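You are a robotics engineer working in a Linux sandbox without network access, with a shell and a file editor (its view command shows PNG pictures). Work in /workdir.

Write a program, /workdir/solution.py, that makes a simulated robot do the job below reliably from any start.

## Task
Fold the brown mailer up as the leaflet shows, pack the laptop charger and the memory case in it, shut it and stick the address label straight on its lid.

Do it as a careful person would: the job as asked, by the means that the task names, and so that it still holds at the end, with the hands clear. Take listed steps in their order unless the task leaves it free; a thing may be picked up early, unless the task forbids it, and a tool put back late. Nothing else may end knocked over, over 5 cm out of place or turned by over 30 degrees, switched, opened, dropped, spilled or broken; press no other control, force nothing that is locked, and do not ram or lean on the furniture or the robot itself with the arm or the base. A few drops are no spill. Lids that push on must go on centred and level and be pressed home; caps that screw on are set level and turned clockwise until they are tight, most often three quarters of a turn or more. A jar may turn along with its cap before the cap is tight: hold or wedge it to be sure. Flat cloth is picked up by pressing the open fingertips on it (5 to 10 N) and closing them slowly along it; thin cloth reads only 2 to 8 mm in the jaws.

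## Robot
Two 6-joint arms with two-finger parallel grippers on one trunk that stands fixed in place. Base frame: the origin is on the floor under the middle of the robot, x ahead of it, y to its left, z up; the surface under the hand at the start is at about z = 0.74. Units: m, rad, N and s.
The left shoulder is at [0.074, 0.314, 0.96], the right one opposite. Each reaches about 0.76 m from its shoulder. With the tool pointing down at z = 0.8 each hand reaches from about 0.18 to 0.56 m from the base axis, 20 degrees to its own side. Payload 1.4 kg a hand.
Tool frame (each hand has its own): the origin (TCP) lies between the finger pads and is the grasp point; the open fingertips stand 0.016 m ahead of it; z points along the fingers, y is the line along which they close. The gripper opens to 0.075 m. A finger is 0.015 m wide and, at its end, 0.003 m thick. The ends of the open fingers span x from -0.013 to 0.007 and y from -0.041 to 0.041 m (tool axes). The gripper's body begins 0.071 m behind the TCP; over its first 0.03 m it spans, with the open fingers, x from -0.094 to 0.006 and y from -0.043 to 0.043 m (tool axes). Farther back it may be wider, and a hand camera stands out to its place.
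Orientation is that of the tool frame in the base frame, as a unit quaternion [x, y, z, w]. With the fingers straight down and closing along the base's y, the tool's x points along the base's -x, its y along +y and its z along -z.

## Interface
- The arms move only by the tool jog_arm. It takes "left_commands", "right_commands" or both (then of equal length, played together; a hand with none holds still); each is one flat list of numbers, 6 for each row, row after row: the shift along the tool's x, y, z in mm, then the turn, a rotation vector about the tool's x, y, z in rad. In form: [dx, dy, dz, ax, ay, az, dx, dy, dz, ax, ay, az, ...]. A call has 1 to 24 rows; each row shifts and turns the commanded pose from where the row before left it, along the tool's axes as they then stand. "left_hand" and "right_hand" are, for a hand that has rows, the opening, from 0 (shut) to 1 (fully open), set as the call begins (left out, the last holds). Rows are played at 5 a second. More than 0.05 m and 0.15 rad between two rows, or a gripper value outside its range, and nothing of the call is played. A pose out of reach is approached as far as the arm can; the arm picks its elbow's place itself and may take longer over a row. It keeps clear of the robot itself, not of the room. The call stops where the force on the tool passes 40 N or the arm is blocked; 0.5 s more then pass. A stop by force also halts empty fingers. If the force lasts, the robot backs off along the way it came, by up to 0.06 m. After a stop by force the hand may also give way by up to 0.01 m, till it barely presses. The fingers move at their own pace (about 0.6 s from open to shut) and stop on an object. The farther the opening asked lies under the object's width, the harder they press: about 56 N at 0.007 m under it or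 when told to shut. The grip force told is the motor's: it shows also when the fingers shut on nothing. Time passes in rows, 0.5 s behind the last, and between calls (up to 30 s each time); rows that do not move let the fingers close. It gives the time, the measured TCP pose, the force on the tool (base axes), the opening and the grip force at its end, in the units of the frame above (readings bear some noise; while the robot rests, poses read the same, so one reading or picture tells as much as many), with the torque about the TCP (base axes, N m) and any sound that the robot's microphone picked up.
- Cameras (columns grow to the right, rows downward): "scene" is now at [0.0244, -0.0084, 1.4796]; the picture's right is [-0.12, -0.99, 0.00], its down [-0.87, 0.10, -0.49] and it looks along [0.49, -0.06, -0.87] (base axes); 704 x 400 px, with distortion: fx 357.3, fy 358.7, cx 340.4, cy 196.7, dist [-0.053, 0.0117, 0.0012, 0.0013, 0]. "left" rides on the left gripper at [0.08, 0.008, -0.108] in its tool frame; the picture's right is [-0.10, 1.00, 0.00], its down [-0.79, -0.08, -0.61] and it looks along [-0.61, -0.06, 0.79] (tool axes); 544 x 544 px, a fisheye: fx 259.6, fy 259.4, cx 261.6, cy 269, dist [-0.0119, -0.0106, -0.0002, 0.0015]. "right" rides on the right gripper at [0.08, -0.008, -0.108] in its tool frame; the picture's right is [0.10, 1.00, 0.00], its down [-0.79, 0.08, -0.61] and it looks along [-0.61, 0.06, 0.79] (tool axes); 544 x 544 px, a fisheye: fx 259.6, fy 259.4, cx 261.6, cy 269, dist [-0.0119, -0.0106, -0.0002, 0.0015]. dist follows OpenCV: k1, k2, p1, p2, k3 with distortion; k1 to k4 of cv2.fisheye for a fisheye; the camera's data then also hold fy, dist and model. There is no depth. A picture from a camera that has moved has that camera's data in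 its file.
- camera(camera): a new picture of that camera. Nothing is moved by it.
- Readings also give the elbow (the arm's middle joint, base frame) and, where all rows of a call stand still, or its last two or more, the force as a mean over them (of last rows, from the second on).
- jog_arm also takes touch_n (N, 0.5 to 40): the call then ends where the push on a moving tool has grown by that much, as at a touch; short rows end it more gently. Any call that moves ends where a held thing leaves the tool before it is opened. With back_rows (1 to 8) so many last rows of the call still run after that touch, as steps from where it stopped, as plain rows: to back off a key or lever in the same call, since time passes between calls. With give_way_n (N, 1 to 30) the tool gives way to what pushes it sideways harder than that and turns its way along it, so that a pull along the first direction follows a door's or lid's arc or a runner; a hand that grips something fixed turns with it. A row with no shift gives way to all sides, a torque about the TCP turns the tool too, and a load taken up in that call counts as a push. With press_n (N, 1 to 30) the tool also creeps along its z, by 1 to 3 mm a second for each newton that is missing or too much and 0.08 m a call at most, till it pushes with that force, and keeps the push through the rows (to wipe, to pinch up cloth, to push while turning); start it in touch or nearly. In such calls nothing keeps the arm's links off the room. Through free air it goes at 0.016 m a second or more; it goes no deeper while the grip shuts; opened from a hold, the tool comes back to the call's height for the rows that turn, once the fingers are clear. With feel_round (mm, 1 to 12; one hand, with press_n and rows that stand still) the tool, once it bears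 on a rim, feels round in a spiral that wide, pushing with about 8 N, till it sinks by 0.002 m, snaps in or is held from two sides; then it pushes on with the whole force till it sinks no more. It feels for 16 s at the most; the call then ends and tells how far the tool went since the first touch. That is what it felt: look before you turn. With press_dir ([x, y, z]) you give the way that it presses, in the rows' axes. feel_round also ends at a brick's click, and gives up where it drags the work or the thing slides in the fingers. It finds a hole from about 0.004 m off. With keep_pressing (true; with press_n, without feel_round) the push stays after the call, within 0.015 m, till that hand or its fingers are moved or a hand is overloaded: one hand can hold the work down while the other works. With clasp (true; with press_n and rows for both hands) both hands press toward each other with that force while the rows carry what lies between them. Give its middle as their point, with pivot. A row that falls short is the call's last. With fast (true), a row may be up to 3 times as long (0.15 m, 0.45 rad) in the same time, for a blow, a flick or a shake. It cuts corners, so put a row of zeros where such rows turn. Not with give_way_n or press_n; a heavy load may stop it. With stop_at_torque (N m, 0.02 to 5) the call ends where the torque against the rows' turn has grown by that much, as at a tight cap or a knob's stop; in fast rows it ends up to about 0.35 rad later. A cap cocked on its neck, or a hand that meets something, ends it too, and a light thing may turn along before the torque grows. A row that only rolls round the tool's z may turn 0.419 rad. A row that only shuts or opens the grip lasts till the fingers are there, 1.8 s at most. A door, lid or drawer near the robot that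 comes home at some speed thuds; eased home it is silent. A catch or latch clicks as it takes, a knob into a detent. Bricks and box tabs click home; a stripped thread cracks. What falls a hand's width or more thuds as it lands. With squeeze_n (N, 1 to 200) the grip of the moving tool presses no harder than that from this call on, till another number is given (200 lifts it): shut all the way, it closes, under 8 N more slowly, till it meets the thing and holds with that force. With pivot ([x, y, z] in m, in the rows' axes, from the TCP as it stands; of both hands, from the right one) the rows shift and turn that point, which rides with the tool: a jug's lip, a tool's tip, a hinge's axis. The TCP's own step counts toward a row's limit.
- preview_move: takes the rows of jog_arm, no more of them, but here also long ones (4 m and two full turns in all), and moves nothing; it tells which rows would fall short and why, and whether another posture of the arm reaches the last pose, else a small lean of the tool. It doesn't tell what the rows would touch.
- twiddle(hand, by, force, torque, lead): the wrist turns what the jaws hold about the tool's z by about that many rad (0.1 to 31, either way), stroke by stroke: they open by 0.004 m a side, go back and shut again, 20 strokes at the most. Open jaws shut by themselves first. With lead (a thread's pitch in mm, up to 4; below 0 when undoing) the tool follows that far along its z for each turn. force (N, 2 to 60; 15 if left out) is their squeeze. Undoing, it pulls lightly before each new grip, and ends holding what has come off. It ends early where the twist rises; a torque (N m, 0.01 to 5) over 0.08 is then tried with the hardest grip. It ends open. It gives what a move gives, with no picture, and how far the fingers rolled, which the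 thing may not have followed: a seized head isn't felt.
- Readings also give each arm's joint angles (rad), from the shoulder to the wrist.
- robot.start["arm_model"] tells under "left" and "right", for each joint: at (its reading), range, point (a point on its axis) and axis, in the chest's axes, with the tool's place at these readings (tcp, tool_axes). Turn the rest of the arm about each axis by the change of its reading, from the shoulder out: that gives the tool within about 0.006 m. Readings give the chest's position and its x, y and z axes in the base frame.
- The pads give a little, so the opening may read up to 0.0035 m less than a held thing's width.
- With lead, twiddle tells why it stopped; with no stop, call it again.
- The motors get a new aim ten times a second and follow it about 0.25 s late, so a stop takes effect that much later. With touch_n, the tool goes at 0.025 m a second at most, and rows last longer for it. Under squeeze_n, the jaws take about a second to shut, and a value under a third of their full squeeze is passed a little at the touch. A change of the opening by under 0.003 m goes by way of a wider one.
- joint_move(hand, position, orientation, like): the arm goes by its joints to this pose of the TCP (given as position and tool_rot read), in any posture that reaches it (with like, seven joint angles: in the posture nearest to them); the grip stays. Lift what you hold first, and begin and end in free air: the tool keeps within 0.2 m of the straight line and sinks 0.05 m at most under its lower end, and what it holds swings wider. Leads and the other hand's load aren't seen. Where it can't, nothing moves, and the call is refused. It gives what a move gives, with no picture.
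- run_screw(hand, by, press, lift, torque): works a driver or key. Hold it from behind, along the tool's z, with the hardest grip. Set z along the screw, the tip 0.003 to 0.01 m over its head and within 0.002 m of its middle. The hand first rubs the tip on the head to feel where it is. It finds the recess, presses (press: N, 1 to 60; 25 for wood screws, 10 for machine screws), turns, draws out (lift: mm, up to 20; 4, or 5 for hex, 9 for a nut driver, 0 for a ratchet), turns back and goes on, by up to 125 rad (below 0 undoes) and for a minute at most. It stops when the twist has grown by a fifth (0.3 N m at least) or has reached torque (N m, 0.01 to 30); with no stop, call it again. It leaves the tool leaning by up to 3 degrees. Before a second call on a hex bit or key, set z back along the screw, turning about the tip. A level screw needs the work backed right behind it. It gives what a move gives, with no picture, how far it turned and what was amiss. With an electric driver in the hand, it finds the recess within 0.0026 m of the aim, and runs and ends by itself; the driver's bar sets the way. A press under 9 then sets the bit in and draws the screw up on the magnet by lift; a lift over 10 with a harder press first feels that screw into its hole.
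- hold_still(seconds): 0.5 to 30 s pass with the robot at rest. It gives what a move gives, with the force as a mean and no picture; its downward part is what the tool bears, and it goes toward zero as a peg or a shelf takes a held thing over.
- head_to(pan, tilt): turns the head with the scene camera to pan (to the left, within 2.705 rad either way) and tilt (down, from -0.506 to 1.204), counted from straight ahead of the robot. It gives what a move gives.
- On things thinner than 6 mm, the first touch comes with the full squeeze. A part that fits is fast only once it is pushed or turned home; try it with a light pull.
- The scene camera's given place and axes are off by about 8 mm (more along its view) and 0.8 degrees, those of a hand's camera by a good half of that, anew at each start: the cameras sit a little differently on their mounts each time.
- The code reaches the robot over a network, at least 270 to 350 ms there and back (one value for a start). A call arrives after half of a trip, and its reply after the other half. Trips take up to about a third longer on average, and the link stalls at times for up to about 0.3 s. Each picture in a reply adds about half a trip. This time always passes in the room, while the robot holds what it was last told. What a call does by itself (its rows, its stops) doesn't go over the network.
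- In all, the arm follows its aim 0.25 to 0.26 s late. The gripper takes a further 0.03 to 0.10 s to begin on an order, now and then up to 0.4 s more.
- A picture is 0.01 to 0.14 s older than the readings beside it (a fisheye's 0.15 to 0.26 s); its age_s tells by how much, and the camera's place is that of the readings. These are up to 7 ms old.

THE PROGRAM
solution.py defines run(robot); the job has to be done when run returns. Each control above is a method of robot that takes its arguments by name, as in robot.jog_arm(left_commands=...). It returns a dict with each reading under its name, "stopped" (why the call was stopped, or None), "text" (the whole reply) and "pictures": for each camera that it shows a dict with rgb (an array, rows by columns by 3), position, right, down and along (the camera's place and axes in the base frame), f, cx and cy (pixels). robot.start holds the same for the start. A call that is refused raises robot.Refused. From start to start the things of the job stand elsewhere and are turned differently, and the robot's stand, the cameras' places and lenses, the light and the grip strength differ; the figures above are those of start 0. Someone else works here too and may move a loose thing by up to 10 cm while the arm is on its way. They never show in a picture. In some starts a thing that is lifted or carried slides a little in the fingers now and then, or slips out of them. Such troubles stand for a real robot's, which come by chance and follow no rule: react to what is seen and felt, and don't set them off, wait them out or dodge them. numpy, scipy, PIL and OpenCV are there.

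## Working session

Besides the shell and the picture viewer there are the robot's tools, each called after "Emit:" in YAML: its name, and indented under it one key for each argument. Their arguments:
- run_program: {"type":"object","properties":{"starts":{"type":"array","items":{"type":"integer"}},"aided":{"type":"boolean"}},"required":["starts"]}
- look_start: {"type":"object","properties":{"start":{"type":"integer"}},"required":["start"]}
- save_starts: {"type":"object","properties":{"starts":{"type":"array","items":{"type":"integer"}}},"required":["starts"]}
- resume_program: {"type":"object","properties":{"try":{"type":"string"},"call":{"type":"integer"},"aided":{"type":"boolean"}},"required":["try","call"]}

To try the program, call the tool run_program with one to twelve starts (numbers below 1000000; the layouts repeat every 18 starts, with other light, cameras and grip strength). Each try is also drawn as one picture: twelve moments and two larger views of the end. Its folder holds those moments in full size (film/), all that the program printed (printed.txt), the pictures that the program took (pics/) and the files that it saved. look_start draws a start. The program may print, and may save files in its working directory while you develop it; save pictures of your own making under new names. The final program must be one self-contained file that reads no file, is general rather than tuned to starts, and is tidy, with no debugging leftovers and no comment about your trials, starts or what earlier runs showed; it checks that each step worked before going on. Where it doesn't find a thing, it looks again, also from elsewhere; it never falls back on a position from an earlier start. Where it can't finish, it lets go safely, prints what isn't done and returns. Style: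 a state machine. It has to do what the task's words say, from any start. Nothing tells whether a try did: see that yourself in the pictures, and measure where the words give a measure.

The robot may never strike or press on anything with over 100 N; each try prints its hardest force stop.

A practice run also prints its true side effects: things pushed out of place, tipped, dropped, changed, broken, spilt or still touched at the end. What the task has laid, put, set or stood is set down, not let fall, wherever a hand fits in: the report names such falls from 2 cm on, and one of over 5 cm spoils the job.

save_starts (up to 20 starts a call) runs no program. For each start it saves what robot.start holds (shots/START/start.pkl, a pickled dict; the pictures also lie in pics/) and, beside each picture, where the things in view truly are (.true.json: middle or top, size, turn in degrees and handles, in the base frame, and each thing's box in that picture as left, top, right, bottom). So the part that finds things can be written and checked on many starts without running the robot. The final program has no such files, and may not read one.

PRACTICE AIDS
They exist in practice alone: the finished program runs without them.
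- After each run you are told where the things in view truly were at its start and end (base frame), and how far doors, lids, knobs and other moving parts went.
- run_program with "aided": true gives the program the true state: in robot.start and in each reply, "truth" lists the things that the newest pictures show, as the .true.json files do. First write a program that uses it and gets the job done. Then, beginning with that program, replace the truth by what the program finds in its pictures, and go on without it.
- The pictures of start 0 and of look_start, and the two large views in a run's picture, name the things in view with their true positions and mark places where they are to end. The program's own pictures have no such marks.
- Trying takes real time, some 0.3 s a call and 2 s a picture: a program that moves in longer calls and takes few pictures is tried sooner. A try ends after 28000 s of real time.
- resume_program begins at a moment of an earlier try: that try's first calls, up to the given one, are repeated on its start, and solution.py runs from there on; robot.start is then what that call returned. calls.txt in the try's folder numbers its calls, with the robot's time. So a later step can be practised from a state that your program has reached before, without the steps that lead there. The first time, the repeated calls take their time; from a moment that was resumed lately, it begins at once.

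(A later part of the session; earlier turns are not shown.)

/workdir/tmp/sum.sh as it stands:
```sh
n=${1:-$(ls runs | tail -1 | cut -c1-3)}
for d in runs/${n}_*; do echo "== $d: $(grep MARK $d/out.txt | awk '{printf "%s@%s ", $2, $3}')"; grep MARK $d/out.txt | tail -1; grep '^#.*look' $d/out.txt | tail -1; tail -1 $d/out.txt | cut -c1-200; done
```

Emit:
run_program:
  starts: [16,2,9,7,11]
  aided: true

```text
start 16: the program ran to its end; ended at 444 s after 175 calls; force stops 0; side effects: none; picture: runs/061_start16/film.png
truly, at the start (base frame, m): brown mailer middle [0.334, -0.023, 0.741], turned -93.0 degrees; laptop charger middle [0.292, 0.352, 0.751], turned -82.0 degrees; brown mailer inside top [0.338, -0.023, 0.743], turned -93.0 degrees; memory case middle [0.493, 0.331, 0.748], turned -21.0 degrees; address label middle [0.476, -0.287, 0.815], turned -76.0 degrees; new keyboard middle [0.41, -0.565, 0.751], turned 0.0 degrees; retaining cap middle [0.431, -0.696, 0.767], turned -90.0 degrees; brown mailer left inner wall middle [0.345, 0.176, 0.741], turned to 0.0 degrees (shut 90.0, open 0.0); brown mailer left front ear middle [0.249, 0.104, 0.741], turned to -0.0 degrees (shut 90.0, open 0.0); brown mailer left wall top middle [0.343, 0.142, 0.741], turned to 0.0 degrees (shut 90.0, open 0.0); brown mailer left outer wall middle [0.341, 0.107, 0.741], turned to 0.0 degrees (shut 90.0, open 0.0); label feeder middle [0.501, -0.281, 0.777], turned -76.0 degrees; steel bracket middle [0.475, -0.707, 0.765], turned -90.0 degrees; retaining cap middle [0.519, -0.696, 0.767], turned -90.0 degrees; brown mailer right inner wall middle [0.323, -0.222, 0.741], turned to 0.0 degrees (shut 90.0, open 0.0); brown mailer left back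 ear middle [0.432, 0.094, 0.741], turned to 0.0 degrees (shut 90.0, open 0.0)
truly, at the end (base frame, m): brown mailer middle [0.357, 0.039, 0.742], turned -92.0 degrees; laptop charger middle [0.274, 0.338, 0.751], turned -90.0 degrees; brown mailer inside top [0.361, 0.038, 0.743], turned -92.0 degrees; memory case middle [0.447, 0.297, 0.748], turned -90.0 degrees; address label middle [0.476, -0.287, 0.815], turned -76.0 degrees; red plug middle [0.269, 0.515, 0.745], turned -90.0 degrees; red lead middle [0.42, 0.515, 0.743]; brown mailer left inner wall middle [0.366, 0.236, 0.75], turned to 16.2 degrees (shut 90.0, open 0.0); new keyboard middle [0.41, -0.565, 0.751], turned 0.0 degrees; yellow plug middle [0.268, 0.625, 0.746], turned -90.0 degrees; label feeder middle [0.501, -0.281, 0.777], turned -76.0 degrees; brown mailer left wall top middle [0.364, 0.203, 0.742], turned to -0.9 degrees (shut 90.0, open 0.0); brown mailer left front ear middle [0.271, 0.165, 0.748], turned to 0.0 degrees (shut 90.0, open 0.0); yellow lead middle [0.42, 0.625, 0.743]; orange plug middle [0.27, 0.68, 0.744], turned -90.0 degrees; brown mailer right inner wall middle [0.349, -0.159, 0.75], turned to 16.3 degrees (shut 90.0, open 0.0)
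truly, parts that move: brown mailer left inner wall turns from 90 (shut) to 0 (open) degrees: 0 at the start, -0.1 to 42.9 on the way, 16.2 at the end; brown mailer left front ear turns from 90 (shut) to 0 (open) degrees: -0 at the start, -0 to 0.1 on the way, 0 at the end; brown mailer left wall top turns from 90 (shut) to 0 (open) degrees: 0 at the start, -1.3 to 0.9 on the way, -0.9 at the end; brown mailer left outer wall turns from 90 (shut) to 0 (open) degrees: 0 at the start, -0.1 to 0.2 on the way, 0.1 at the end; brown mailer right inner wall turns from 90 (shut) to 0 (open) degrees: 0 at the start, 0 to 43.7 on the way, 16.3 at the end; brown mailer left back ear turns from 90 (shut) to 0 (open) degrees: 0 at the start, 0 to 0.2 on the way, 0.2 at the end; brown mailer right wall top turns from 90 (shut) to 0 (open) degrees: 0 at the start, -1.3 to 0.7 on the way, -0.9 at the end; brown mailer right outer wall turns from 90 (shut) to 0 (open) degrees: 0 at the start, -0.2 to 0.3 on the way, 0.1 at the end

start 2: the program ran to its end; ended at 447 s after 174 calls; force stops 2, the hardest at 40 N; side effects: none; picture: runs/061_start2/film.png
truly, at the start (base frame, m): brown mailer middle [0.37, 0.094, 0.741], turned -96.0 degrees; laptop charger middle [0.578, 0.259, 0.751], turned 10.0 degrees; brown mailer inside top [0.374, 0.093, 0.743], turned -96.0 degrees; memory case middle [0.338, 0.434, 0.748], turned 150.0 degrees; address label middle [0.473, -0.351, 0.815], turned -107.0 degrees; brown mailer right front ear middle [0.266, -0.018, 0.741], turned to -0.0 degrees (shut 90.0, open 0.0); brown mailer left front ear middle [0.292, 0.225, 0.741], turned to -0.0 degrees (shut 90.0, open 0.0); brown mailer left outer wall middle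 [0.384, 0.223, 0.741], turned to 0.0 degrees (shut 90.0, open 0.0); brown mailer left wall top middle [0.387, 0.258, 0.741], turned to 0.0 degrees (shut 90.0, open 0.0); brown mailer right outer wall middle [0.357, -0.036, 0.741], turned to 0.0 degrees (shut 90.0, open 0.0); brown mailer right wall top middle [0.353, -0.07, 0.741], turned to 0.0 degrees (shut 90.0, open 0.0); brown mailer right inner wall middle [0.349, -0.104, 0.741], turned to 0.0 degrees (shut 90.0, open 0.0); brown mailer left inner wall middle [0.391, 0.292, 0.741], turned to 0.0 degrees (shut 90.0, open 0.0); brown mailer front wall middle [0.278, 0.103, 0.741], turned to 0.0 degrees (shut 90.0, open 0.0); brown mailer left back ear middle [0.474, 0.206, 0.741], turned to 0.0 degrees (shut 90.0, open 0.0); brown mailer right back ear middle [0.449, -0.038, 0.741], turned to 0.0 degrees (shut 90.0, open 0.0)
truly, at the end (base frame, m): brown mailer middle [0.362, 0.013, 0.745], turned -94.0 degrees; laptop charger middle [0.446, 0.268, 0.751], turned -89.0 degrees; brown mailer inside top [0.366, 0.013, 0.746], turned -94.0 degrees; memory case middle [0.274, 0.309, 0.748], turned 90.0 degrees; address label middle [0.473, -0.351, 0.815], turned -107.0 degrees; red plug middle [0.319, 0.565, 0.745], turned -90.0 degrees; label feeder middle [0.498, -0.359, 0.777], turned -107.0 degrees; new keyboard middle [0.46, -0.515, 0.751], turned 0.0 degrees; brown mailer left inner wall middle [0.378, 0.209, 0.762], turned to 18.6 degrees (shut 90.0, open 0.0); brown mailer right inner wall middle [0.347, -0.184, 0.753], turned to 15.6 degrees (shut 90.0, open 0.0); red lead middle [0.47, 0.565, 0.743]; brown mailer left wall top middle [0.375, 0.178, 0.749], turned to 1.4 degrees (shut 90.0, open 0.0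); yellow plug middle [0.318, 0.675, 0.746], turned -90.0 degrees; brown mailer left front ear middle [0.281, 0.142, 0.756], turned to 0.1 degrees (shut 90.0, open 0.0); retaining cap middle [0.481, -0.646, 0.767], turned -90.0 degrees; brown mailer right wall top middle [0.349, -0.151, 0.745], turned to -1.0 degrees (shut 90.0, open 0.0)
truly, parts that move: brown mailer right front ear turns from 90 (shut) to 0 (open) degrees: -0 at the start, -0 to 0.4 on the way, 0.4 at the end; brown mailer left front ear turns from 90 (shut) to 0 (open) degrees: -0 at the start, -0 to 0.1 on the way, 0.1 at the end; brown mailer left outer wall turns from 90 (shut) to 0 (open) degrees: 0 at the start, -0.1 to 4.1 on the way, 3.7 at the end; brown mailer left wall top turns from 90 (shut) to 0 (open) degrees: 0 at the start, -1.9 to 1.4 on the way, 1.4 at the end; brown mailer right outer wall turns from 90 (shut) to 0 (open) degrees: 0 at the start, -0.2 to 0.7 on the way, 0.4 at the end; brown mailer right wall top turns from 90 (shut) to 0 (open) degrees: 0 at the start, -1.3 to 1 on the way, -1 at the end; brown mailer right inner wall turns from 90 (shut) to 0 (open) degrees: 0 at the start, 0 to 43 on the way, 15.6 at the end; brown mailer left inner wall turns from 90 (shut) to 0 (open) degrees: 0 at the start, 0 to 43.2 on the way, 18.6 at the end

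start 9: the program ran to its end; ended at 129 s after 80 calls; force stops 0; side effects: none; picture: runs/061_start9/film.png
truly, at the start (base frame, m): brown mailer middle [0.329, -0.032, 0.741], turned -98.0 degrees; laptop charger middle [0.198, 0.213, 0.751], turned -81.0 degrees; brown mailer inside top [0.332, -0.033, 0.743], turned -98.0 degrees; memory case middle [0.336, 0.338, 0.748], turned -9.0 degrees; address label middle [0.417, -0.379, 0.815], turned -112.0 degrees; brown mailer right outer wall middle [0.31, -0.161, 0.742], turned to -0.0 degrees (shut 90.0, open 0.0); brown mailer left wall top middle [0.352, 0.131, 0.741], turned to 0.0 degrees (shut 90.0, open 0.0); brown mailer left inner wall middle [0.357, 0.165, 0.741], turned to 0.0 degrees (shut 90.0, open 0.0); brown mailer left outer wall middle [0.347, 0.097, 0.741], turned to -0.0 degrees (shut 90.0, open 0.0); brown mailer left front ear middle [0.255, 0.102, 0.742], turned to -0.0 degrees (shut 90.0, open 0.0); brown mailer right wall top middle [0.305, -0.195, 0.742], turned to 0.0 degrees (shut 90.0, open 0.0); brown mailer right front ear middle [0.22, -0.14, 0.742], turned to -0.0 degrees (shut 90.0, open 0.0); brown mailer right back ear middle [0.402, -0.166, 0.741], turned to 0.0 degrees (shut 90.0, open 0.0); brown mailer right inner wall middle [0.3, -0.229, 0.741], turned to 0.0 degrees (shut 90.0, open 0.0); brown mailer front wall middle [0.237, -0.019, 0.742], turned to 0.0 degrees (shut 90.0, open 0.0); brown mailer back wall middle [0.421, -0.045, 0.741], turned to 0.0 degrees (shut 90.0, open 0.0)
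truly, at the end (base frame, m): brown mailer middle [0.348, -0.03, 0.742], turned -92.0 degrees; laptop charger middle [0.198, 0.213, 0.751], turned -81.0 degrees; brown mailer inside top [0.352, -0.03, 0.743], turned -92.0 degrees; memory case middle [0.45, 0.268, 0.748], turned -90.0 degrees; address label middle [0.417, -0.379, 0.815], turned -112.0 degrees; red plug middle [0.219, 0.465, 0.745], turned -90.0 degrees; red lead middle [0.37, 0.465, 0.743]; label feeder middle [0.441, -0.388, 0.777], turned -112.0 degrees; yellow plug middle [0.218, 0.575, 0.746], turned -90.0 degrees; yellow lead middle [0.37, 0.575, 0.743]; brown mailer right inner wall middle [0.34, -0.229, 0.742], turned to -0.0 degrees (shut 90.0, open 0.0); new keyboard middle [0.36, -0.615, 0.751], turned 0.0 degrees; orange plug middle [0.22, 0.63, 0.744], turned -90.0 degrees; orange lead middle [0.37, 0.628, 0.743]; brown mailer right wall top middle [0.342, -0.195, 0.742], turned to 0.4 degrees (shut 90.0, open 0.0); red plug middle [0.522, 0.465, 0.745], turned -90.0 degrees
truly, parts that move: brown mailer right outer wall turns from 90 (shut) to 0 (open) degrees: -0 at the start, -0 to -0 on the way, -0 at the end; brown mailer left wall top turns from 90 (shut) to 0 (open) degrees: 0 at the start, 0 to 0.3 on the way, 0.3 at the end; brown mailer left inner wall turns from 90 (shut) to 0 (open) degrees: 0 at the start, 0 to 0 on the way, -0 at the end; brown mailer left outer wall turns from 90 (shut) to 0 (open) degrees: -0 at the start, -0 to -0 on the way, -0 at the end; brown mailer left front ear turns from 90 (shut) to 0 (open) degrees: -0 at the start, -0 to -0 on the way, 0 at the end; brown mailer right wall top turns from 90 (shut) to 0 (open) degrees: 0 at the start, 0 to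 0.4 on the way, 0.4 at the end; brown mailer right front ear turns from 90 (shut) to 0 (open) degrees: -0 at the start, -0 to -0 on the way, 0 at the end; brown mailer right back ear turns from 90 (shut) to 0 (open) degrees: 0 at the start, 0 to 0.1 on the way, 0.1 at the end

start 7: the program ran to its end; ended at 496 s after 191 calls; force stops 0; side effects: none; picture: runs/061_start7/film.png
truly, at the start (base frame, m): brown mailer middle [0.314, -0.12, 0.741], turned -119.0 degrees; laptop charger middle [0.405, 0.26, 0.751], turned 109.0 degrees; brown mailer inside top [0.317, -0.122, 0.743], turned -119.0 degrees; memory case middle [0.301, 0.26, 0.748], turned 20.0 degrees; address label middle [0.322, -0.479, 0.815], turned -105.0 degrees; brown mailer left front ear middle [0.293, 0.031, 0.741], turned to -0.0 degrees (shut 90.0, open 0.0); brown mailer right back ear middle [0.335, -0.272, 0.741], turned to 0.0 degrees (shut 90.0, open 0.0); brown mailer right outer wall middle [0.251, -0.234, 0.741], turned to 0.0 degrees (shut 90.0, open 0.0); brown mailer right wall top middle [0.234, -0.265, 0.741], turned to 0.0 degrees (shut 90.0, open 0.0); brown mailer back wall middle [0.395, -0.165, 0.741], turned to -0.0 degrees (shut 90.0, open 0.0); brown mailer left outer wall middle [0.376, -0.007, 0.741], turned to 0.0 degrees (shut 90.0, open 0.0); brown mailer left wall top middle [0.393, 0.024, 0.741], turned to 0.0 degrees (shut 90.0, open 0.0); brown mailer front wall middle [0.232, -0.075, 0.741], turned to 0.0 degrees (shut 90.0, open 0.0); brown mailer right inner wall middle [0.217, -0.295, 0.741], turned to 0.0 degrees (shut 90.0, open 0.0); brown mailer right lid wing middle [0.422, -0.307, 0.741], turned to 0.0 degrees (shut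 90.0, open 0.0); brown mailer left inner wall middle [0.41, 0.054, 0.741], turned to 0.0 degrees (shut 90.0, open 0.0)
truly, at the end (base frame, m): brown mailer middle [0.354, 0.009, 0.742], turned -94.0 degrees; laptop charger middle [0.45, 0.269, 0.751], turned 89.0 degrees; brown mailer inside top [0.358, 0.009, 0.743], turned -94.0 degrees; memory case middle [0.279, 0.308, 0.748], turned -90.0 degrees; address label middle [0.322, -0.479, 0.815], turned -105.0 degrees; label feeder middle [0.347, -0.486, 0.777], turned -105.0 degrees; red plug middle [0.219, 0.415, 0.745], turned -90.0 degrees; red lead middle [0.37, 0.415, 0.743]; yellow plug middle [0.218, 0.525, 0.746], turned -90.0 degrees; yellow lead middle [0.37, 0.525, 0.743]; orange plug middle [0.22, 0.58, 0.744], turned -90.0 degrees; orange lead middle [0.37, 0.578, 0.743]; brown mailer left inner wall middle [0.367, 0.207, 0.75], turned to 15.7 degrees (shut 90.0, open 0.0); brown mailer right inner wall middle [0.342, -0.188, 0.75], turned to 15.6 degrees (shut 90.0, open 0.0); red plug middle [0.522, 0.415, 0.745], turned -90.0 degrees; new keyboard middle [0.36, -0.665, 0.751], turned 0.0 degrees
truly, parts that move: brown mailer left front ear turns from 90 (shut) to 0 (open) degrees: -0 at the start, -0 to 0.1 on the way, 0 at the end; brown mailer right back ear turns from 90 (shut) to 0 (open) degrees: 0 at the start, 0 to 0.2 on the way, 0.1 at the end; brown mailer right outer wall turns from 90 (shut) to 0 (open) degrees: 0 at the start, -0.2 to 0.1 on the way, 0 at the end; brown mailer right wall top turns from 90 (shut) to 0 (open) degrees: 0 at the start, 0 to 5 on the way, 0.4 at the end; brown mailer back wall turns from 90 (shut) to 0 (open) degrees: -0 at the start, -0.1 to 5.6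 on the way, 5.4 at the end; brown mailer left outer wall turns from 90 (shut) to 0 (open) degrees: 0 at the start, -0.1 to 0.3 on the way, 0.1 at the end; brown mailer left wall top turns from 90 (shut) to 0 (open) degrees: 0 at the start, -1.3 to 1 on the way, -1 at the end; brown mailer front wall turns from 90 (shut) to 0 (open) degrees: 0 at the start, 0 to 15.4 on the way, 15.3 at the end

start 11: the program ran to its end; ended at 498 s after 195 calls; force stops 0; side effects: none; picture: runs/061_start11/film.png
truly, at the start (base frame, m): brown mailer middle [0.386, -0.082, 0.741], turned -67.0 degrees; laptop charger middle [0.465, 0.315, 0.751], turned 36.0 degrees; brown mailer inside top [0.389, -0.08, 0.743], turned -67.0 degrees; memory case middle [0.604, 0.167, 0.748], turned 61.0 degrees; address label middle [0.528, -0.433, 0.815], turned -108.0 degrees; brown mailer left inner wall middle [0.307, 0.101, 0.741], turned to 0.0 degrees (shut 90.0, open 0.0); brown mailer left wall top middle [0.321, 0.07, 0.741], turned to 0.0 degrees (shut 90.0, open 0.0); brown mailer right front ear middle [0.349, -0.23, 0.741], turned to -0.0 degrees (shut 90.0, open 0.0); brown mailer left outer wall middle [0.334, 0.038, 0.741], turned to 0.0 degrees (shut 90.0, open 0.0); brown mailer right outer wall middle [0.437, -0.201, 0.741], turned to 0.0 degrees (shut 90.0, open 0.0); brown mailer front wall middle [0.3, -0.118, 0.741], turned to 0.0 degrees (shut 90.0, open 0.0); brown mailer left back ear middle [0.422, 0.067, 0.741], turned to 0.0 degrees (shut 90.0, open 0.0); brown mailer right wall top middle [0.45, -0.233, 0.741], turned to 0.0 degrees (shut 90.0, open 0.0); brown mailer left front ear middle [0.253, -0.005, 0.741], turned to -0.0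 degrees (shut 90.0, open 0.0); brown mailer right inner wall middle [0.464, -0.265, 0.741], turned to 0.0 degrees (shut 90.0, open 0.0); brown mailer right back ear middle [0.518, -0.158, 0.741], turned to 0.0 degrees (shut 90.0, open 0.0)
truly, at the end (base frame, m): brown mailer middle [0.356, -0.005, 0.742], turned -94.0 degrees; laptop charger middle [0.275, 0.308, 0.751], turned -90.0 degrees; brown mailer inside top [0.36, -0.005, 0.744], turned -94.0 degrees; memory case middle [0.449, 0.271, 0.748], turned 90.0 degrees; address label middle [0.528, -0.433, 0.815], turned -108.0 degrees; red plug middle [0.319, 0.415, 0.745], turned -90.0 degrees; yellow plug middle [0.318, 0.525, 0.746], turned -90.0 degrees; orange plug middle [0.32, 0.58, 0.744], turned -90.0 degrees; red lead middle [0.47, 0.415, 0.743]; brown mailer right inner wall middle [0.343, -0.203, 0.749], turned to 13.3 degrees (shut 90.0, open 0.0); yellow lead middle [0.47, 0.525, 0.743]; brown mailer left inner wall middle [0.369, 0.193, 0.75], turned to 15.8 degrees (shut 90.0, open 0.0); label feeder middle [0.553, -0.441, 0.777], turned -108.0 degrees; orange lead middle [0.47, 0.578, 0.743]; brown mailer right wall top middle [0.345, -0.17, 0.742], turned to -1.1 degrees (shut 90.0, open 0.0); brown mailer left wall top middle [0.367, 0.159, 0.742], turned to -0.9 degrees (shut 90.0, open 0.0)
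truly, parts that move: brown mailer left inner wall turns from 90 (shut) to 0 (open) degrees: 0 at the start, 0 to 43 on the way, 15.8 at the end; brown mailer left wall top turns from 90 (shut) to 0 (open) degrees: 0 at the start, -1.2 to 1 on the way, -0.9 at the end; brown mailer right front ear turns from 90 (shut) to 0 (open) degrees: -0 at the start, -0 to 0.2 on the way, 0.1 at the end; brown mailer left outer wall turns from 90 (shut) to 0 (open) degrees: 0 at the start, -0.1 to 1 on the way, 0 at the end; brown mailer right outer wall turns from 90 (shut) to 0 (open) degrees: 0 at the start, -0.2 to 3.2 on the way, 0.1 at the end; brown mailer front wall turns from 90 (shut) to 0 (open) degrees: 0 at the start, 0 to 13 on the way, 9.5 at the end; brown mailer left back ear turns from 90 (shut) to 0 (open) degrees: 0 at the start, 0 to 0.2 on the way, 0.1 at the end; brown mailer right wall top turns from 90 (shut) to 0 (open) degrees: 0 at the start, -1.7 to 2.3 on the way, -1.1 at the end
```

```bash
cd /workdir; bash tmp/sum.sh
```

```text
== runs/061_start11: survey1@0 learn_hands1@4 lay_ready1@44 lay_ready2@57 lay_ready3@68 lay_ready4@82 nick_strips1@84 nick_strips2@100 nick_strips3@108 nick_wing1@110 nick_wing2@118 nick_front1@118 nick_front2@126 back_wall1@126 back_wall2@143 back_wall3@161 back_wall4@178 
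MARK back_wall4 178 t 436.9 19:44:08
#195 look B=5 F=10 li=16 lw=31 ri=13 |356,-5,-94

== runs/061_start16: survey1@0 learn_hands1@4 lay_ready1@36 lay_ready2@50 lay_ready3@63 nick_strips1@65 nick_strips2@81 nick_strips3@89 nick_wing1@91 nick_wing2@99 nick_front1@99 nick_front2@107 back_wall1@107 back_wall2@124 back_wall3@141 back_wall4@158 
MARK back_wall4 158 t 383.6 19:42:42
#175 look B=6 F=11 li=16 lw=29 ri=16 |357,39,-92

== runs/061_start2: survey1@0 learn_hands1@4 lay_ready1@44 lay_ready2@57 lay_ready3@70 nick_strips1@72 nick_strips2@80 nick_strips3@88 nick_wing1@90 nick_wing2@98 nick_front1@98 nick_front2@106 back_wall1@106 back_wall2@123 back_wall3@140 back_wall4@157 
MARK back_wall4 157 t 386.2 19:42:46
#174 look B=4 F=12 li=19 lo=4 lw=32 ri=16 |362,13,-94 tilt3

== runs/061_start7: survey1@0 learn_hands1@4 lay_ready1@52 lay_ready2@66 lay_ready3@79 nick_strips1@81 nick_strips2@97 nick_strips3@105 nick_wing1@107 nick_wing2@115 nick_front1@115 nick_front2@123 back_wall1@123 back_wall2@140 back_wall3@157 back_wall4@174 
MARK back_wall4 174 t 434.4 19:44:05
#191 look B=5 F=15 li=16 lw=29 ri=16 |354,9,-94

== runs/061_start9: survey1@0 learn_hands1@4 lay_ready1@44 lay_ready2@57 lay_ready3@65 
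MARK lay_ready3 65 t 119.5 19:36:14
#67 look  |348,-30,-92
```

```bash
cd /workdir && ls && wc -l dev/*.py && cat runs/061_start16/out.txt | tail -60
```

```text
__pycache__
build.sh
dev
pics
runs
shots
sim
solution.py
start0
tmp
    2 dev/all.py
  127 dev/arm.py
  176 dev/base.py
  129 dev/blank.py
   83 dev/dbg.py
   56 dev/exp1.py
   33 dev/exp2.py
   32 dev/exp3.py
   17 dev/exp4.py
   11 dev/exp5.py
    9 dev/exp6.py
   12 dev/exp7.py
    7 dev/exp8.py
  219 dev/fold.py
  235 dev/job.py
   93 dev/label.py
  154 dev/lid.py
  133 dev/pack.py
   81 dev/place.py
  128 dev/rig.py
   34 dev/truth.py
   18 dev/x.py
 1789 total
#93 down [149.8 191.6  -3.8] l(117,192,-3)F(3,-9,28)w66 li=16 ri=16 |352,39,-92
#94 felt 10.4 [142.6 192.5  -3.8] l(114,193,-3)F(4,-9,28)w56 li=16 ri=16 |353,40,-92
#95 roll 11.3 l(105,198,21)F(3,-2,24)w49 li=16 lw=42 ri=16 |355,39,-92
#97 nicked l(118,201,113)F(-3,7,-0)w75 li=16 lw=16 ri=16 |355,38,-92
#99 look li=16 lw=16 ri=16 |355,38,-92
MARK nick_wing2 99 t 184.3 19:37:47
MARK nick_front1 99 t 184.3 19:37:47
#101 down [  52.3 -137.5    1.1] l(52,-101,2)F(-0,-7,27)w74 li=16 lw=16 ri=16 |355,38,-92
#102 felt 15.0 [  52.7 -124.7    0.6] l(53,-94,1)F(-2,-3,24)w62 li=16 lw=16 ri=16 |355,38,-92
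#103 roll 0.1 l(53,-80,18)F(-2,1,18)w44 F=11 li=16 lw=16 ri=16 |354,38,-92
#105 nicked l(53,-100,114)F(-0,-0,-3)w73 F=11 li=16 lw=16 ri=16 |353,38,-92
#107 look F=11 li=16 lw=16 ri=16 |353,38,-92
MARK nick_front2 107 t 203.4 19:38:16
MARK back_wall1 107 t 203.4 19:38:16
#112 hold r(40,-40,0)F(-0,0,23)w0 F=11 li=16 lw=16 ri=16 |353,38,-92
#113 beside l(165,191,3)F(-0,-3,2)w0 F=11 li=16 lw=16 ri=16 |353,38,-92
#114 under l(122,198,2)F(2,1,0)w0 F=11 li=16 lw=22 ri=16 |354,38,-92
#115 lift l(94,103,104)F(0,1,0)w0 B=4 F=11 li=16 lw=28 ri=16 |354,38,-92
#116 slide l(71,63,54)F(2,8,-3)w0 B=4 F=11 L=-2 li=16 lw=28 ri=16 |354,38,-92
#117 over l(77,-8,5)F(-0,1,1)w0 r(42,-39,0)F(-1,0,24)w0 B=4 F=11 L=-2 li=16 lw=28 ri=16 |354,38,-92
#122 back done l(230,-40,168)F(1,0,-0)w0 B=5 F=11 L=-2 li=16 lw=28 ri=16 |354,38,-92
#124 look B=5 F=11 L=-2 li=16 lw=28 ri=16 |354,38,-92
MARK back_wall2 124 t 263.5 19:39:41
#129 hold r(43,-40,-1)F(0,-1,28)w0 B=5 F=11 L=-2 li=16 lw=28 ri=16 |355,38,-92
#130 beside l(164,191,6)F(0,-2,2)w0 B=5 F=11 L=-2 li=16 lw=28 ri=16 |355,38,-92
#131 under l(112,197,3)F(-1,-1,0)w0 B=5 F=11 L=-2 li=16 lw=28 ri=16 |355,38,-92
#132 lift l(95,103,101)F(-2,-8,0)w0 B=6 F=11 li=16 lw=30 ri=16 |355,38,-92
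#133 slide l(72,65,53)F(0,4,-1)w0 B=6 F=11 li=16 lw=30 ri=16 |355,38,-92
#134 over l(78,-8,5)F(-1,2,1)w0 r(43,-40,-1)F(0,-1,27)w0 B=6 F=11 li=16 lw=30 ri=16 |355,38,-92
#139 back done l(232,-39,168)F(0,1,0)w0 B=6 F=11 li=16 lw=30 ri=16 |355,38,-92
#141 look B=6 F=11 li=16 lw=30 ri=16 |355,38,-92
MARK back_wall3 141 t 323.7 19:41:05
#146 hold r(39,-39,-0)F(1,-2,26)w0 B=6 F=11 li=16 lw=30 ri=16 |356,39,-92
#147 beside l(166,192,4)F(-1,-6,3)w0 B=6 F=11 li=16 lw=30 ri=16 |356,39,-92
#148 under l(112,196,3)F(0,-1,0)w0 B=6 F=11 li=16 lw=30 ri=16 |356,39,-92
#149 lift l(96,104,105)F(3,7,-2)w0 B=5 F=11 li=16 lw=30 ri=16 |356,38,-92
#150 slide l(71,64,51)F(0,-2,-0)w0 B=5 F=11 li=16 lw=30 ri=16 |356,38,-92
#151 over l(78,-8,5)F(-0,2,0)w0 r(39,-39,-0)F(0,0,26)w0 B=5 F=11 li=16 lw=30 ri=16 |356,38,-92
#156 back done l(232,-41,169)F(0,-1,0)w0 B=6 F=11 li=16 lw=30 ri=16 |356,39,-92
#158 look B=6 F=11 li=16 lw=30 ri=16 |356,39,-92
MARK back_wall4 158 t 383.6 19:42:42
#163 hold r(43,-40,-1)F(-1,-1,27)w0 B=6 F=11 li=16 lw=30 ri=16 |357,39,-92
#164 beside l(165,190,3)F(1,-3,1)w0 B=6 F=11 li=16 lw=30 ri=16 |357,39,-92
#165 under l(113,198,4)F(0,0,0)w0 B=6 F=11 li=16 lw=30 ri=16 |357,39,-92
#166 lift l(96,104,103)F(-1,-8,1)w0 B=6 F=11 li=16 lw=31 ri=16 |357,39,-92
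#167 slide l(70,65,53)F(0,2,0)w0 B=6 F=11 li=16 lw=31 ri=16 |357,39,-92
#168 over l(79,-7,5)F(1,3,-1)w0 r(44,-40,-1)F(1,-1,26)w0 B=6 F=11 li=16 lw=31 ri=16 |357,39,-92
#173 back done l(229,-41,168)F(-0,1,-0)w0 B=6 F=11 li=16 lw=29 ri=16 |357,39,-92
#175 look B=6 F=11 li=16 lw=29 ri=16 |357,39,-92
Traceback (most recent call last):
  File "solution.py", line 1537, in run
    try: go(rig)
         ~~^^^^^
  File "solution.py", line 1594, in go
    def go(rig): work(rig, survey)
                 ~~~~^^^^^^^^^^^^^
  File "solution.py", line 1473, in work
    raise Trouble(f"{state.__name__} does not succeed")
<run_path>.Trouble: back_wall does not succeed
```

```bash
cd /workdir && cat dev/fold.py
```

```text
# ---------------------------------------------------------------- folding
# Places are in mm in the box frame, written for the right hand (Rig.at mirrors them for the left).
OTHER = {"left": "right", "right": "left"}
TOP = 1000 * CARD


def cs(deg):
    return np.cos(np.radians(deg)), np.sin(np.radians(deg))


def stand_by(rig, hand):
    return rig.at(hand, (230, -40, 170), facing(-30, 10))


def bear_down(rig, hand, force):
    """Presses down with that force from where the hand touches."""
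    arm = rig.arms[hand]
    rig.move({hand: [arm.pushing(arm.true_pose(), np.array([0, 0, -force]))]}, speed=0.15)


def hold(rig, hand, spot, axes, force=22, over=100):
    """Pins the mailer to the table with the shut fingers."""
    x, y = spot
    rig.move({hand: [rig.at(hand, (x, y, over), axes)]}, grip={hand: 0})
    rig.move({hand: [rig.at(hand, (x, y, z), axes) for z in (22, 12, 5, -2)]}, speed=0.15)
    bear_down(rig, hand, force)
    show(rig, 'hold', hand)


def let_go(rig, hand, lift=100):
    """Takes the load off without shifting what the hand rests on, and lifts the hand."""
    here = rig.arms[hand].true_pose()
    rig.move({hand: [here, frame([0, 0, lift / 1000]) @ here]}, speed=0.15)


def nick(rig, hand, edge, camera, outward, length, lean=0, force=26):
    """Starts a crease: one fingertip pins the blank, the other pad takes the panel's edge, and the hand rolls.

    outward: the bearing from the crease to the edge, length: how far from the edge the blank is pinned.
    """
    arm, way = rig.arms[hand], np.append(cs(outward), 0)
    finger, wide = np.sign(facing(camera)[:, 1] @ way), length + 9

    def pose(span, roll, force=force, z=0):
        axes = rz(outward) @ ry(-roll) @ facing(camera - outward, 0, lean)
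        return rig.at(hand, np.append(edge, TOP + z) - length * way, axes, -finger * span / 2, (0, 0, -force))

    rig.move({hand: [pose(wide, -2, 0, z) for z in (90, 18, 9, 5, 2, 0, -2)]}, grip={hand: wide / 1000})
    rig.move({hand: [pose(wide, -0.5)]}, speed=0.12)
    show(rig, f'down {rig.tip(hand, finger * wide / 2)}', hand)
    rig.move({hand: [pose(length, -1)]}, grip={hand: 0}, rest=4, squeeze_n=15)
    show(rig, f"felt {arm.squeeze} {rig.tip(hand, finger * 500 * arm.width)}", hand, pic=True)
    if 1000 * arm.width > length - 12:
        rig.play({hand: [arm.solve(pose(length - 2, roll), arm.aimed)[0] for roll in (10, 26, 41)]}, {}, dict(fast=True))
        show(rig, f"roll {arm.squeeze}", hand, pic=True)
        rig.move({hand: [pose(length, roll) for roll in (30, 18)]}, grip={hand: wide / 1000}, squeeze_n=200)
    here = arm.true_pose()
    rig.move({hand: [here] + [frame([0, 0, z]) @ here for z in (0.004, 0.012, 0.1)]}, grip={hand: 0.075}, squeeze_n=200)
    show(rig, 'nicked', hand)


SQ = 8; ROLLS = ()
def on_wall(side, x, angle, r, off):
    """The place r along the front (-1) or back (1) wall when it is raised by the angle, and off its outer face."""
    c, s = cs(angle)
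    return np.array([x, side * (61.5 + r * c + off * s), 1.4 + r * s - off * c])


def wall_push(side, angle):
    c, s = cs(angle)
    return np.interp(angle, (10, 110, 144), (0, 5, 10)) * np.array([0, -side * s, c])


def raise_back(rig, hand):
    holder = OTHER[hand]

    def pose(tip, lean, yaw, roll, push=None):
        return rig.at(hand, tip, rz(yaw) @ facing(-90, lean) @ rz(roll), push=push)

    def behind(x, angle, r, *turns):
        return pose(on_wall(1, x, angle, r, 6), *turns, push=wall_push(1, angle) * min(1, 55 / r) ** 2)

    rig.move({hand: [rig.at(hand, (190, 100, 110), facing(-60, 30)), pose((185, 180, 50), 58, -28, 0)]}, grip={hand: 0})
    hold(rig, holder, (40, -36), facing(0, 0, 28), 26)
    rig.move({hand: [pose((165, 192, 5), 58, -28, 0)]}, speed=0.1)
    show(rig, 'beside', hand, pic=True)
    rig.move({hand: [pose((112, 198, 5), 58, -28, 0)]}, speed=0.08)
    show(rig, 'under', hand, pic=True)
    rig.move({hand: [behind(104, 14, 134, 60, -24, 10), behind(100, 28, 128, 64, -18, 22), behind(100, 50, 120, 70, -4, 35), behind(96, 70, 112, 70, 8, 25)]}, speed=0.1)
    show(rig, 'lift', hand, pic=True)
    rig.move({hand: [behind(88, 78, 90, 68, 12, 20), behind(72, 85, 58, 65, 12, 12)]}, speed=0.1)
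    show(rig, 'slide', hand, pic=True)
    rig.move({hand: [behind(70, 100, 52, 60, 8, 0), behind(70, 118, 52, 55, 0, -8), behind(70, 144, 52, 52, -5, -15)]}, speed=0.1)
    show(rig, 'over', hand, holder, pic=True)
    rig.wait(20)
    rig.move({hand: [pose(on_wall(1, 72, a, 54, 8), *turns) for a, *turns in ((115, 55, 0, -8), (90, 62, 10, 10), (62, 66, 10, 22))]
              + [pose((185, 115, 70), 58, -5, 5), rig.at(hand, (230, 40, 130), facing(-60, 25)), stand_by(rig, hand)]}, speed=0.15)
    let_go(rig, holder, 120)
    rig.move({holder: [stand_by(rig, holder)]})
    show(rig, 'back done', hand, pic=True)


def raise_front(rig, hand):
    holder = OTHER[hand]
    axes = facing(0, 30, 4)

    def ahead(z, push=None, y=-134):
        return rig.at(hand, (76, y, z), axes, 37.5, push)

    def pad(angle, push=None):
        tip = on_wall(-1, 76, angle, 63, 1.4) - [0, 0, 12] if angle <= 90 else on_wall(-1, 76, angle, 53, 1.4)
        return rig.at(hand, tip, axes, 37.5, push)

    rig.move({hand: [ahead(90, y=-110), ahead(60)]}, grip={hand: 0.075})
    hold(rig, holder, (8, 15), facing(-90, 18, 20), 22, 120)
    rig.move({hand: [ahead(20), ahead(4)]}, speed=0.1)
    show(rig, 'before', hand, pic=True)
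    rig.move({hand: [pad(a, (0, 3, 1)) for a in (15, 30, 45, 60, 75, 90)]}, speed=0.05)
    show(rig, f'upright {rig.tip(hand, 37.5)}', hand, pic=True)
    rig.move({hand: [pad(a, wall_push(-1, a)) for a in (105, 120, 132, 144)]}, speed=0.08)
    show(rig, 'over', hand, holder, pic=True)
    rig.wait(25)
    rig.move({hand: [pad(a) for a in (120, 100, 80, 60)] + [rig.at(hand, (85, -100, 100), axes, 37.5), stand_by(rig, hand)]}, speed=0.15)
    let_go(rig, holder, 130)
    show(rig, 'front done', hand, pic=True)


def hold_middle(rig, hand):
    hold(rig, hand, (15, 5), facing(-90, 18, 18), 22, 120)


def turn_ears(rig, hand):
    def behind(side, angle, axes, force=0.0, off=5, r=45):
        (c, s), (cw, sw) = cs(angle), cs(84)
        inward = np.array([0, -side * sw, cw])
        along, across = c * np.array([1, 0, 0]) + s * inward, c * inward - s * np.array([1, 0, 0])
        return rig.at(hand, on_wall(side, 95, 84, 20, 0) + r * along - off * across, axes, push=force * across)

    back = [(0, -90, 38, 0), (30, -90, 45, 10), (60, -90, 50, 22), (90, -95, 45, 30), (120, -105, 32, 33), (138, -115, 24, 33), (155, -115, 22, 33)]
    rig.move({hand: [rig.at(hand, (190, 70, 120), facing(-80, 30)), rig.at(hand, (162, 92, 70), facing(-90, 38)),
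                     behind(1, 0, facing(-90, 38), off=22)]}, grip={hand: 0})
    show(rig, 'behind', hand, pic=True)
    rig.move({hand: [behind(1, a, facing(*turns), a / 70) for a, *turns in back]}, speed=0.1, rest=5)
    show(rig, 'back ear', hand, pic=True)
    rig.move({hand: [behind(1, a, facing(-110, 28, 30)) for a in (135, 115, 90, 65)] + [rig.at(hand, (140, 0, 85), facing(-120, 20, 15))]}, speed=0.15)
    front = [(0, -150, 10, 8), (30, -145, 12, 10), (60, -130, 15, 10), (90, -115, 18, 6), (120, -100, 16, 2), (138, -90, 12, 0), (150, -90, 12, 0)]
    rig.move({hand: [rig.at(hand, (150, -90, 85), facing(-150, 10, 5)), behind(-1, 0, facing(-150, 10, 5), off=24)]})
    show(rig, 'ahead', hand, pic=True)
    rig.move({hand: [behind(-1, a, facing(*turns), a / 70) for a, *turns in front]}, speed=0.1, rest=5)
    show(rig, 'front ear', hand, pic=True)
    rig.move({hand: [behind(-1, a, facing(-90, 15, 8), r=42) for a in (135, 115, 90, 65)] + [rig.at(hand, (150, -20, 100), facing(-90, 12, 8))]}, speed=0.15)
    show(rig, 'ears done', hand)


def straighten_walls(rig, hand):
    """Turning the ears leaves both walls leaning out; a push sets them up again."""
    def behind(tip, lean, yaw, roll, push=None):
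        return rig.at(hand, tip, rz(yaw) @ facing(-90, lean) @ rz(roll), push=push)

    def ahead(tip, push=None):
        return rig.at(hand, tip, facing(-150, 10, 5), push=push)

    clear = ahead(on_wall(-1, 76, 55, 56, 16))
    rig.move({hand: [ahead((110, -90, 100)), ahead((80, -114, 80)), clear]}, grip={hand: 0})
    rig.move({hand: [ahead(on_wall(-1, 76, 92, 45, 6), (0, 2, 0))]}, speed=0.08, rest=3)
    show(rig, 'front up', hand, pic=True)
    rig.move({hand: [ahead((76, -90, 48)), ahead((90, -90, 100))]})
    way = [rig.at(hand, (190, 100, 110), facing(-60, 30)), behind((160, 130, 60), 58, -5, 5), behind(on_wall(1, 75, 60, 50, 12), 62, 8, 15)]
    rig.move({hand: [rig.at(hand, (190, 0, 120), facing(-90, 20))] + way})
    rig.move({hand: [behind(on_wall(1, 75, 92, 50, 6), 62, 8, 10, (0, -2, 0))]}, speed=0.08, rest=3)
    show(rig, 'back up', hand, pic=True)
    rig.move({hand: way[::-1]})
    show(rig, 'straight', hand)


# The inner fingertip's x and z, the opening, the hand's lean outward and backward, and its push.
ROLL = [(92, 110, 60, 45, 24, (-1, 0)), (76, 104, 60, 48, 24, (-0.7, -0.5)), (63, 94, 60, 45, 24, (-0.7, -1)),
        (53, 80, 60, 36, 25, (-1, -1.5)), (50, 66, 57, 26, 27, (-1, -2)), (51, 50, 52, 20, 30, (-1, -3)),
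        (55, 37, 47, 14, 34, (-1, -3)), (63, 28, 38, 8, 38, (-1, -3)), (73, 24, 28, 4, 41, (-1, -2)),
        (82, 23, 19, 0, 44, (-1, -1))]


def roll_side(rig, hand):
    def inner(x, z, lean, width=0, push=(0, 0), back=22):
        return rig.at(hand, (x, 24, z), facing(-90, lean, back), width / 2, (push[0], 0, push[1]))

    rig.move({hand: [inner(225, 100, 15), inner(245, 35, 30), inner(240, 5, 35)]}, grip={hand: 0})
    rig.move({hand: [inner(222, 5, 35, push=(-1, 0))]}, speed=0.08)
    arc = [(98 + r * c, r * s, (-s, c)) for (c, s), r in zip(map(cs, (15, 30, 45, 60, 75)), (119, 116, 114, 113, 112))]
    rig.move({hand: [inner(x, z, 35, push=push) for x, z, push in arc[:3]]}, speed=0.1)
    for (x, z, push), width, lean in zip(arc[3:], (30, 60), (38, 42)):
        rig.move({hand: [inner(x, z, lean, width, push)]}, grip={hand: width / 1000})
    for x, z, width, lean, back, push in ROLL:
        rig.move({hand: [inner(x, z, lean, width, push, back)]}, grip={hand: width / 1000}, speed=0.1)
        if z < 70: show(rig, f'roll {rig.tip(hand, width / 2)}', hand)
    rig.move({hand: [inner(90, 22, 0, 10, back=45)]}, grip={hand: 0.009}, speed=0.06, rest=2)
    show(rig, f'shut {rig.tip(hand, 0, PALM)}', hand)
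    clicked = press_home(rig, hand)
    rig.move({hand: [rig.arms[hand].true_pose()]})
    rig.move({hand: [inner(95, 22, 0, back=46)]}, grip={hand: 0.034}, rest=1)
    rig.move({hand: [inner(95, 85, 0, back=28), rig.at(hand, (110, -10, 120), facing(-90, 10, 15))]})
    show(rig, 'side done', hand)
    return clicked


def press_home(rig, hand):
    """With the rolled wall between the fingers, the edge of the palm pushes its top down until the tabs click."""
    arm, force = rig.arms[hand], 10
    x, y, _ = rig.tip(hand, point=PALM)
    for _ in range(10):
        pose = rig.at(hand, (x, y, 72), facing(-90, 0, 45), push=(-0.1 * force, 0, -force), point=PALM)
        stopped = rig.move({hand: [pose]}, speed=0.05, rest=6)
        show(rig, f'press {force:.0f} {rig.tip(hand, 0, PALM)} {arm.width*1000:.1f} {arm.squeeze}', hand)
        if rig.heard("click"):
            return True
        force += -2 if stopped else np.clip(0.6 * (37 - np.linalg.norm(arm.force)), 1, 6)
    return False
```

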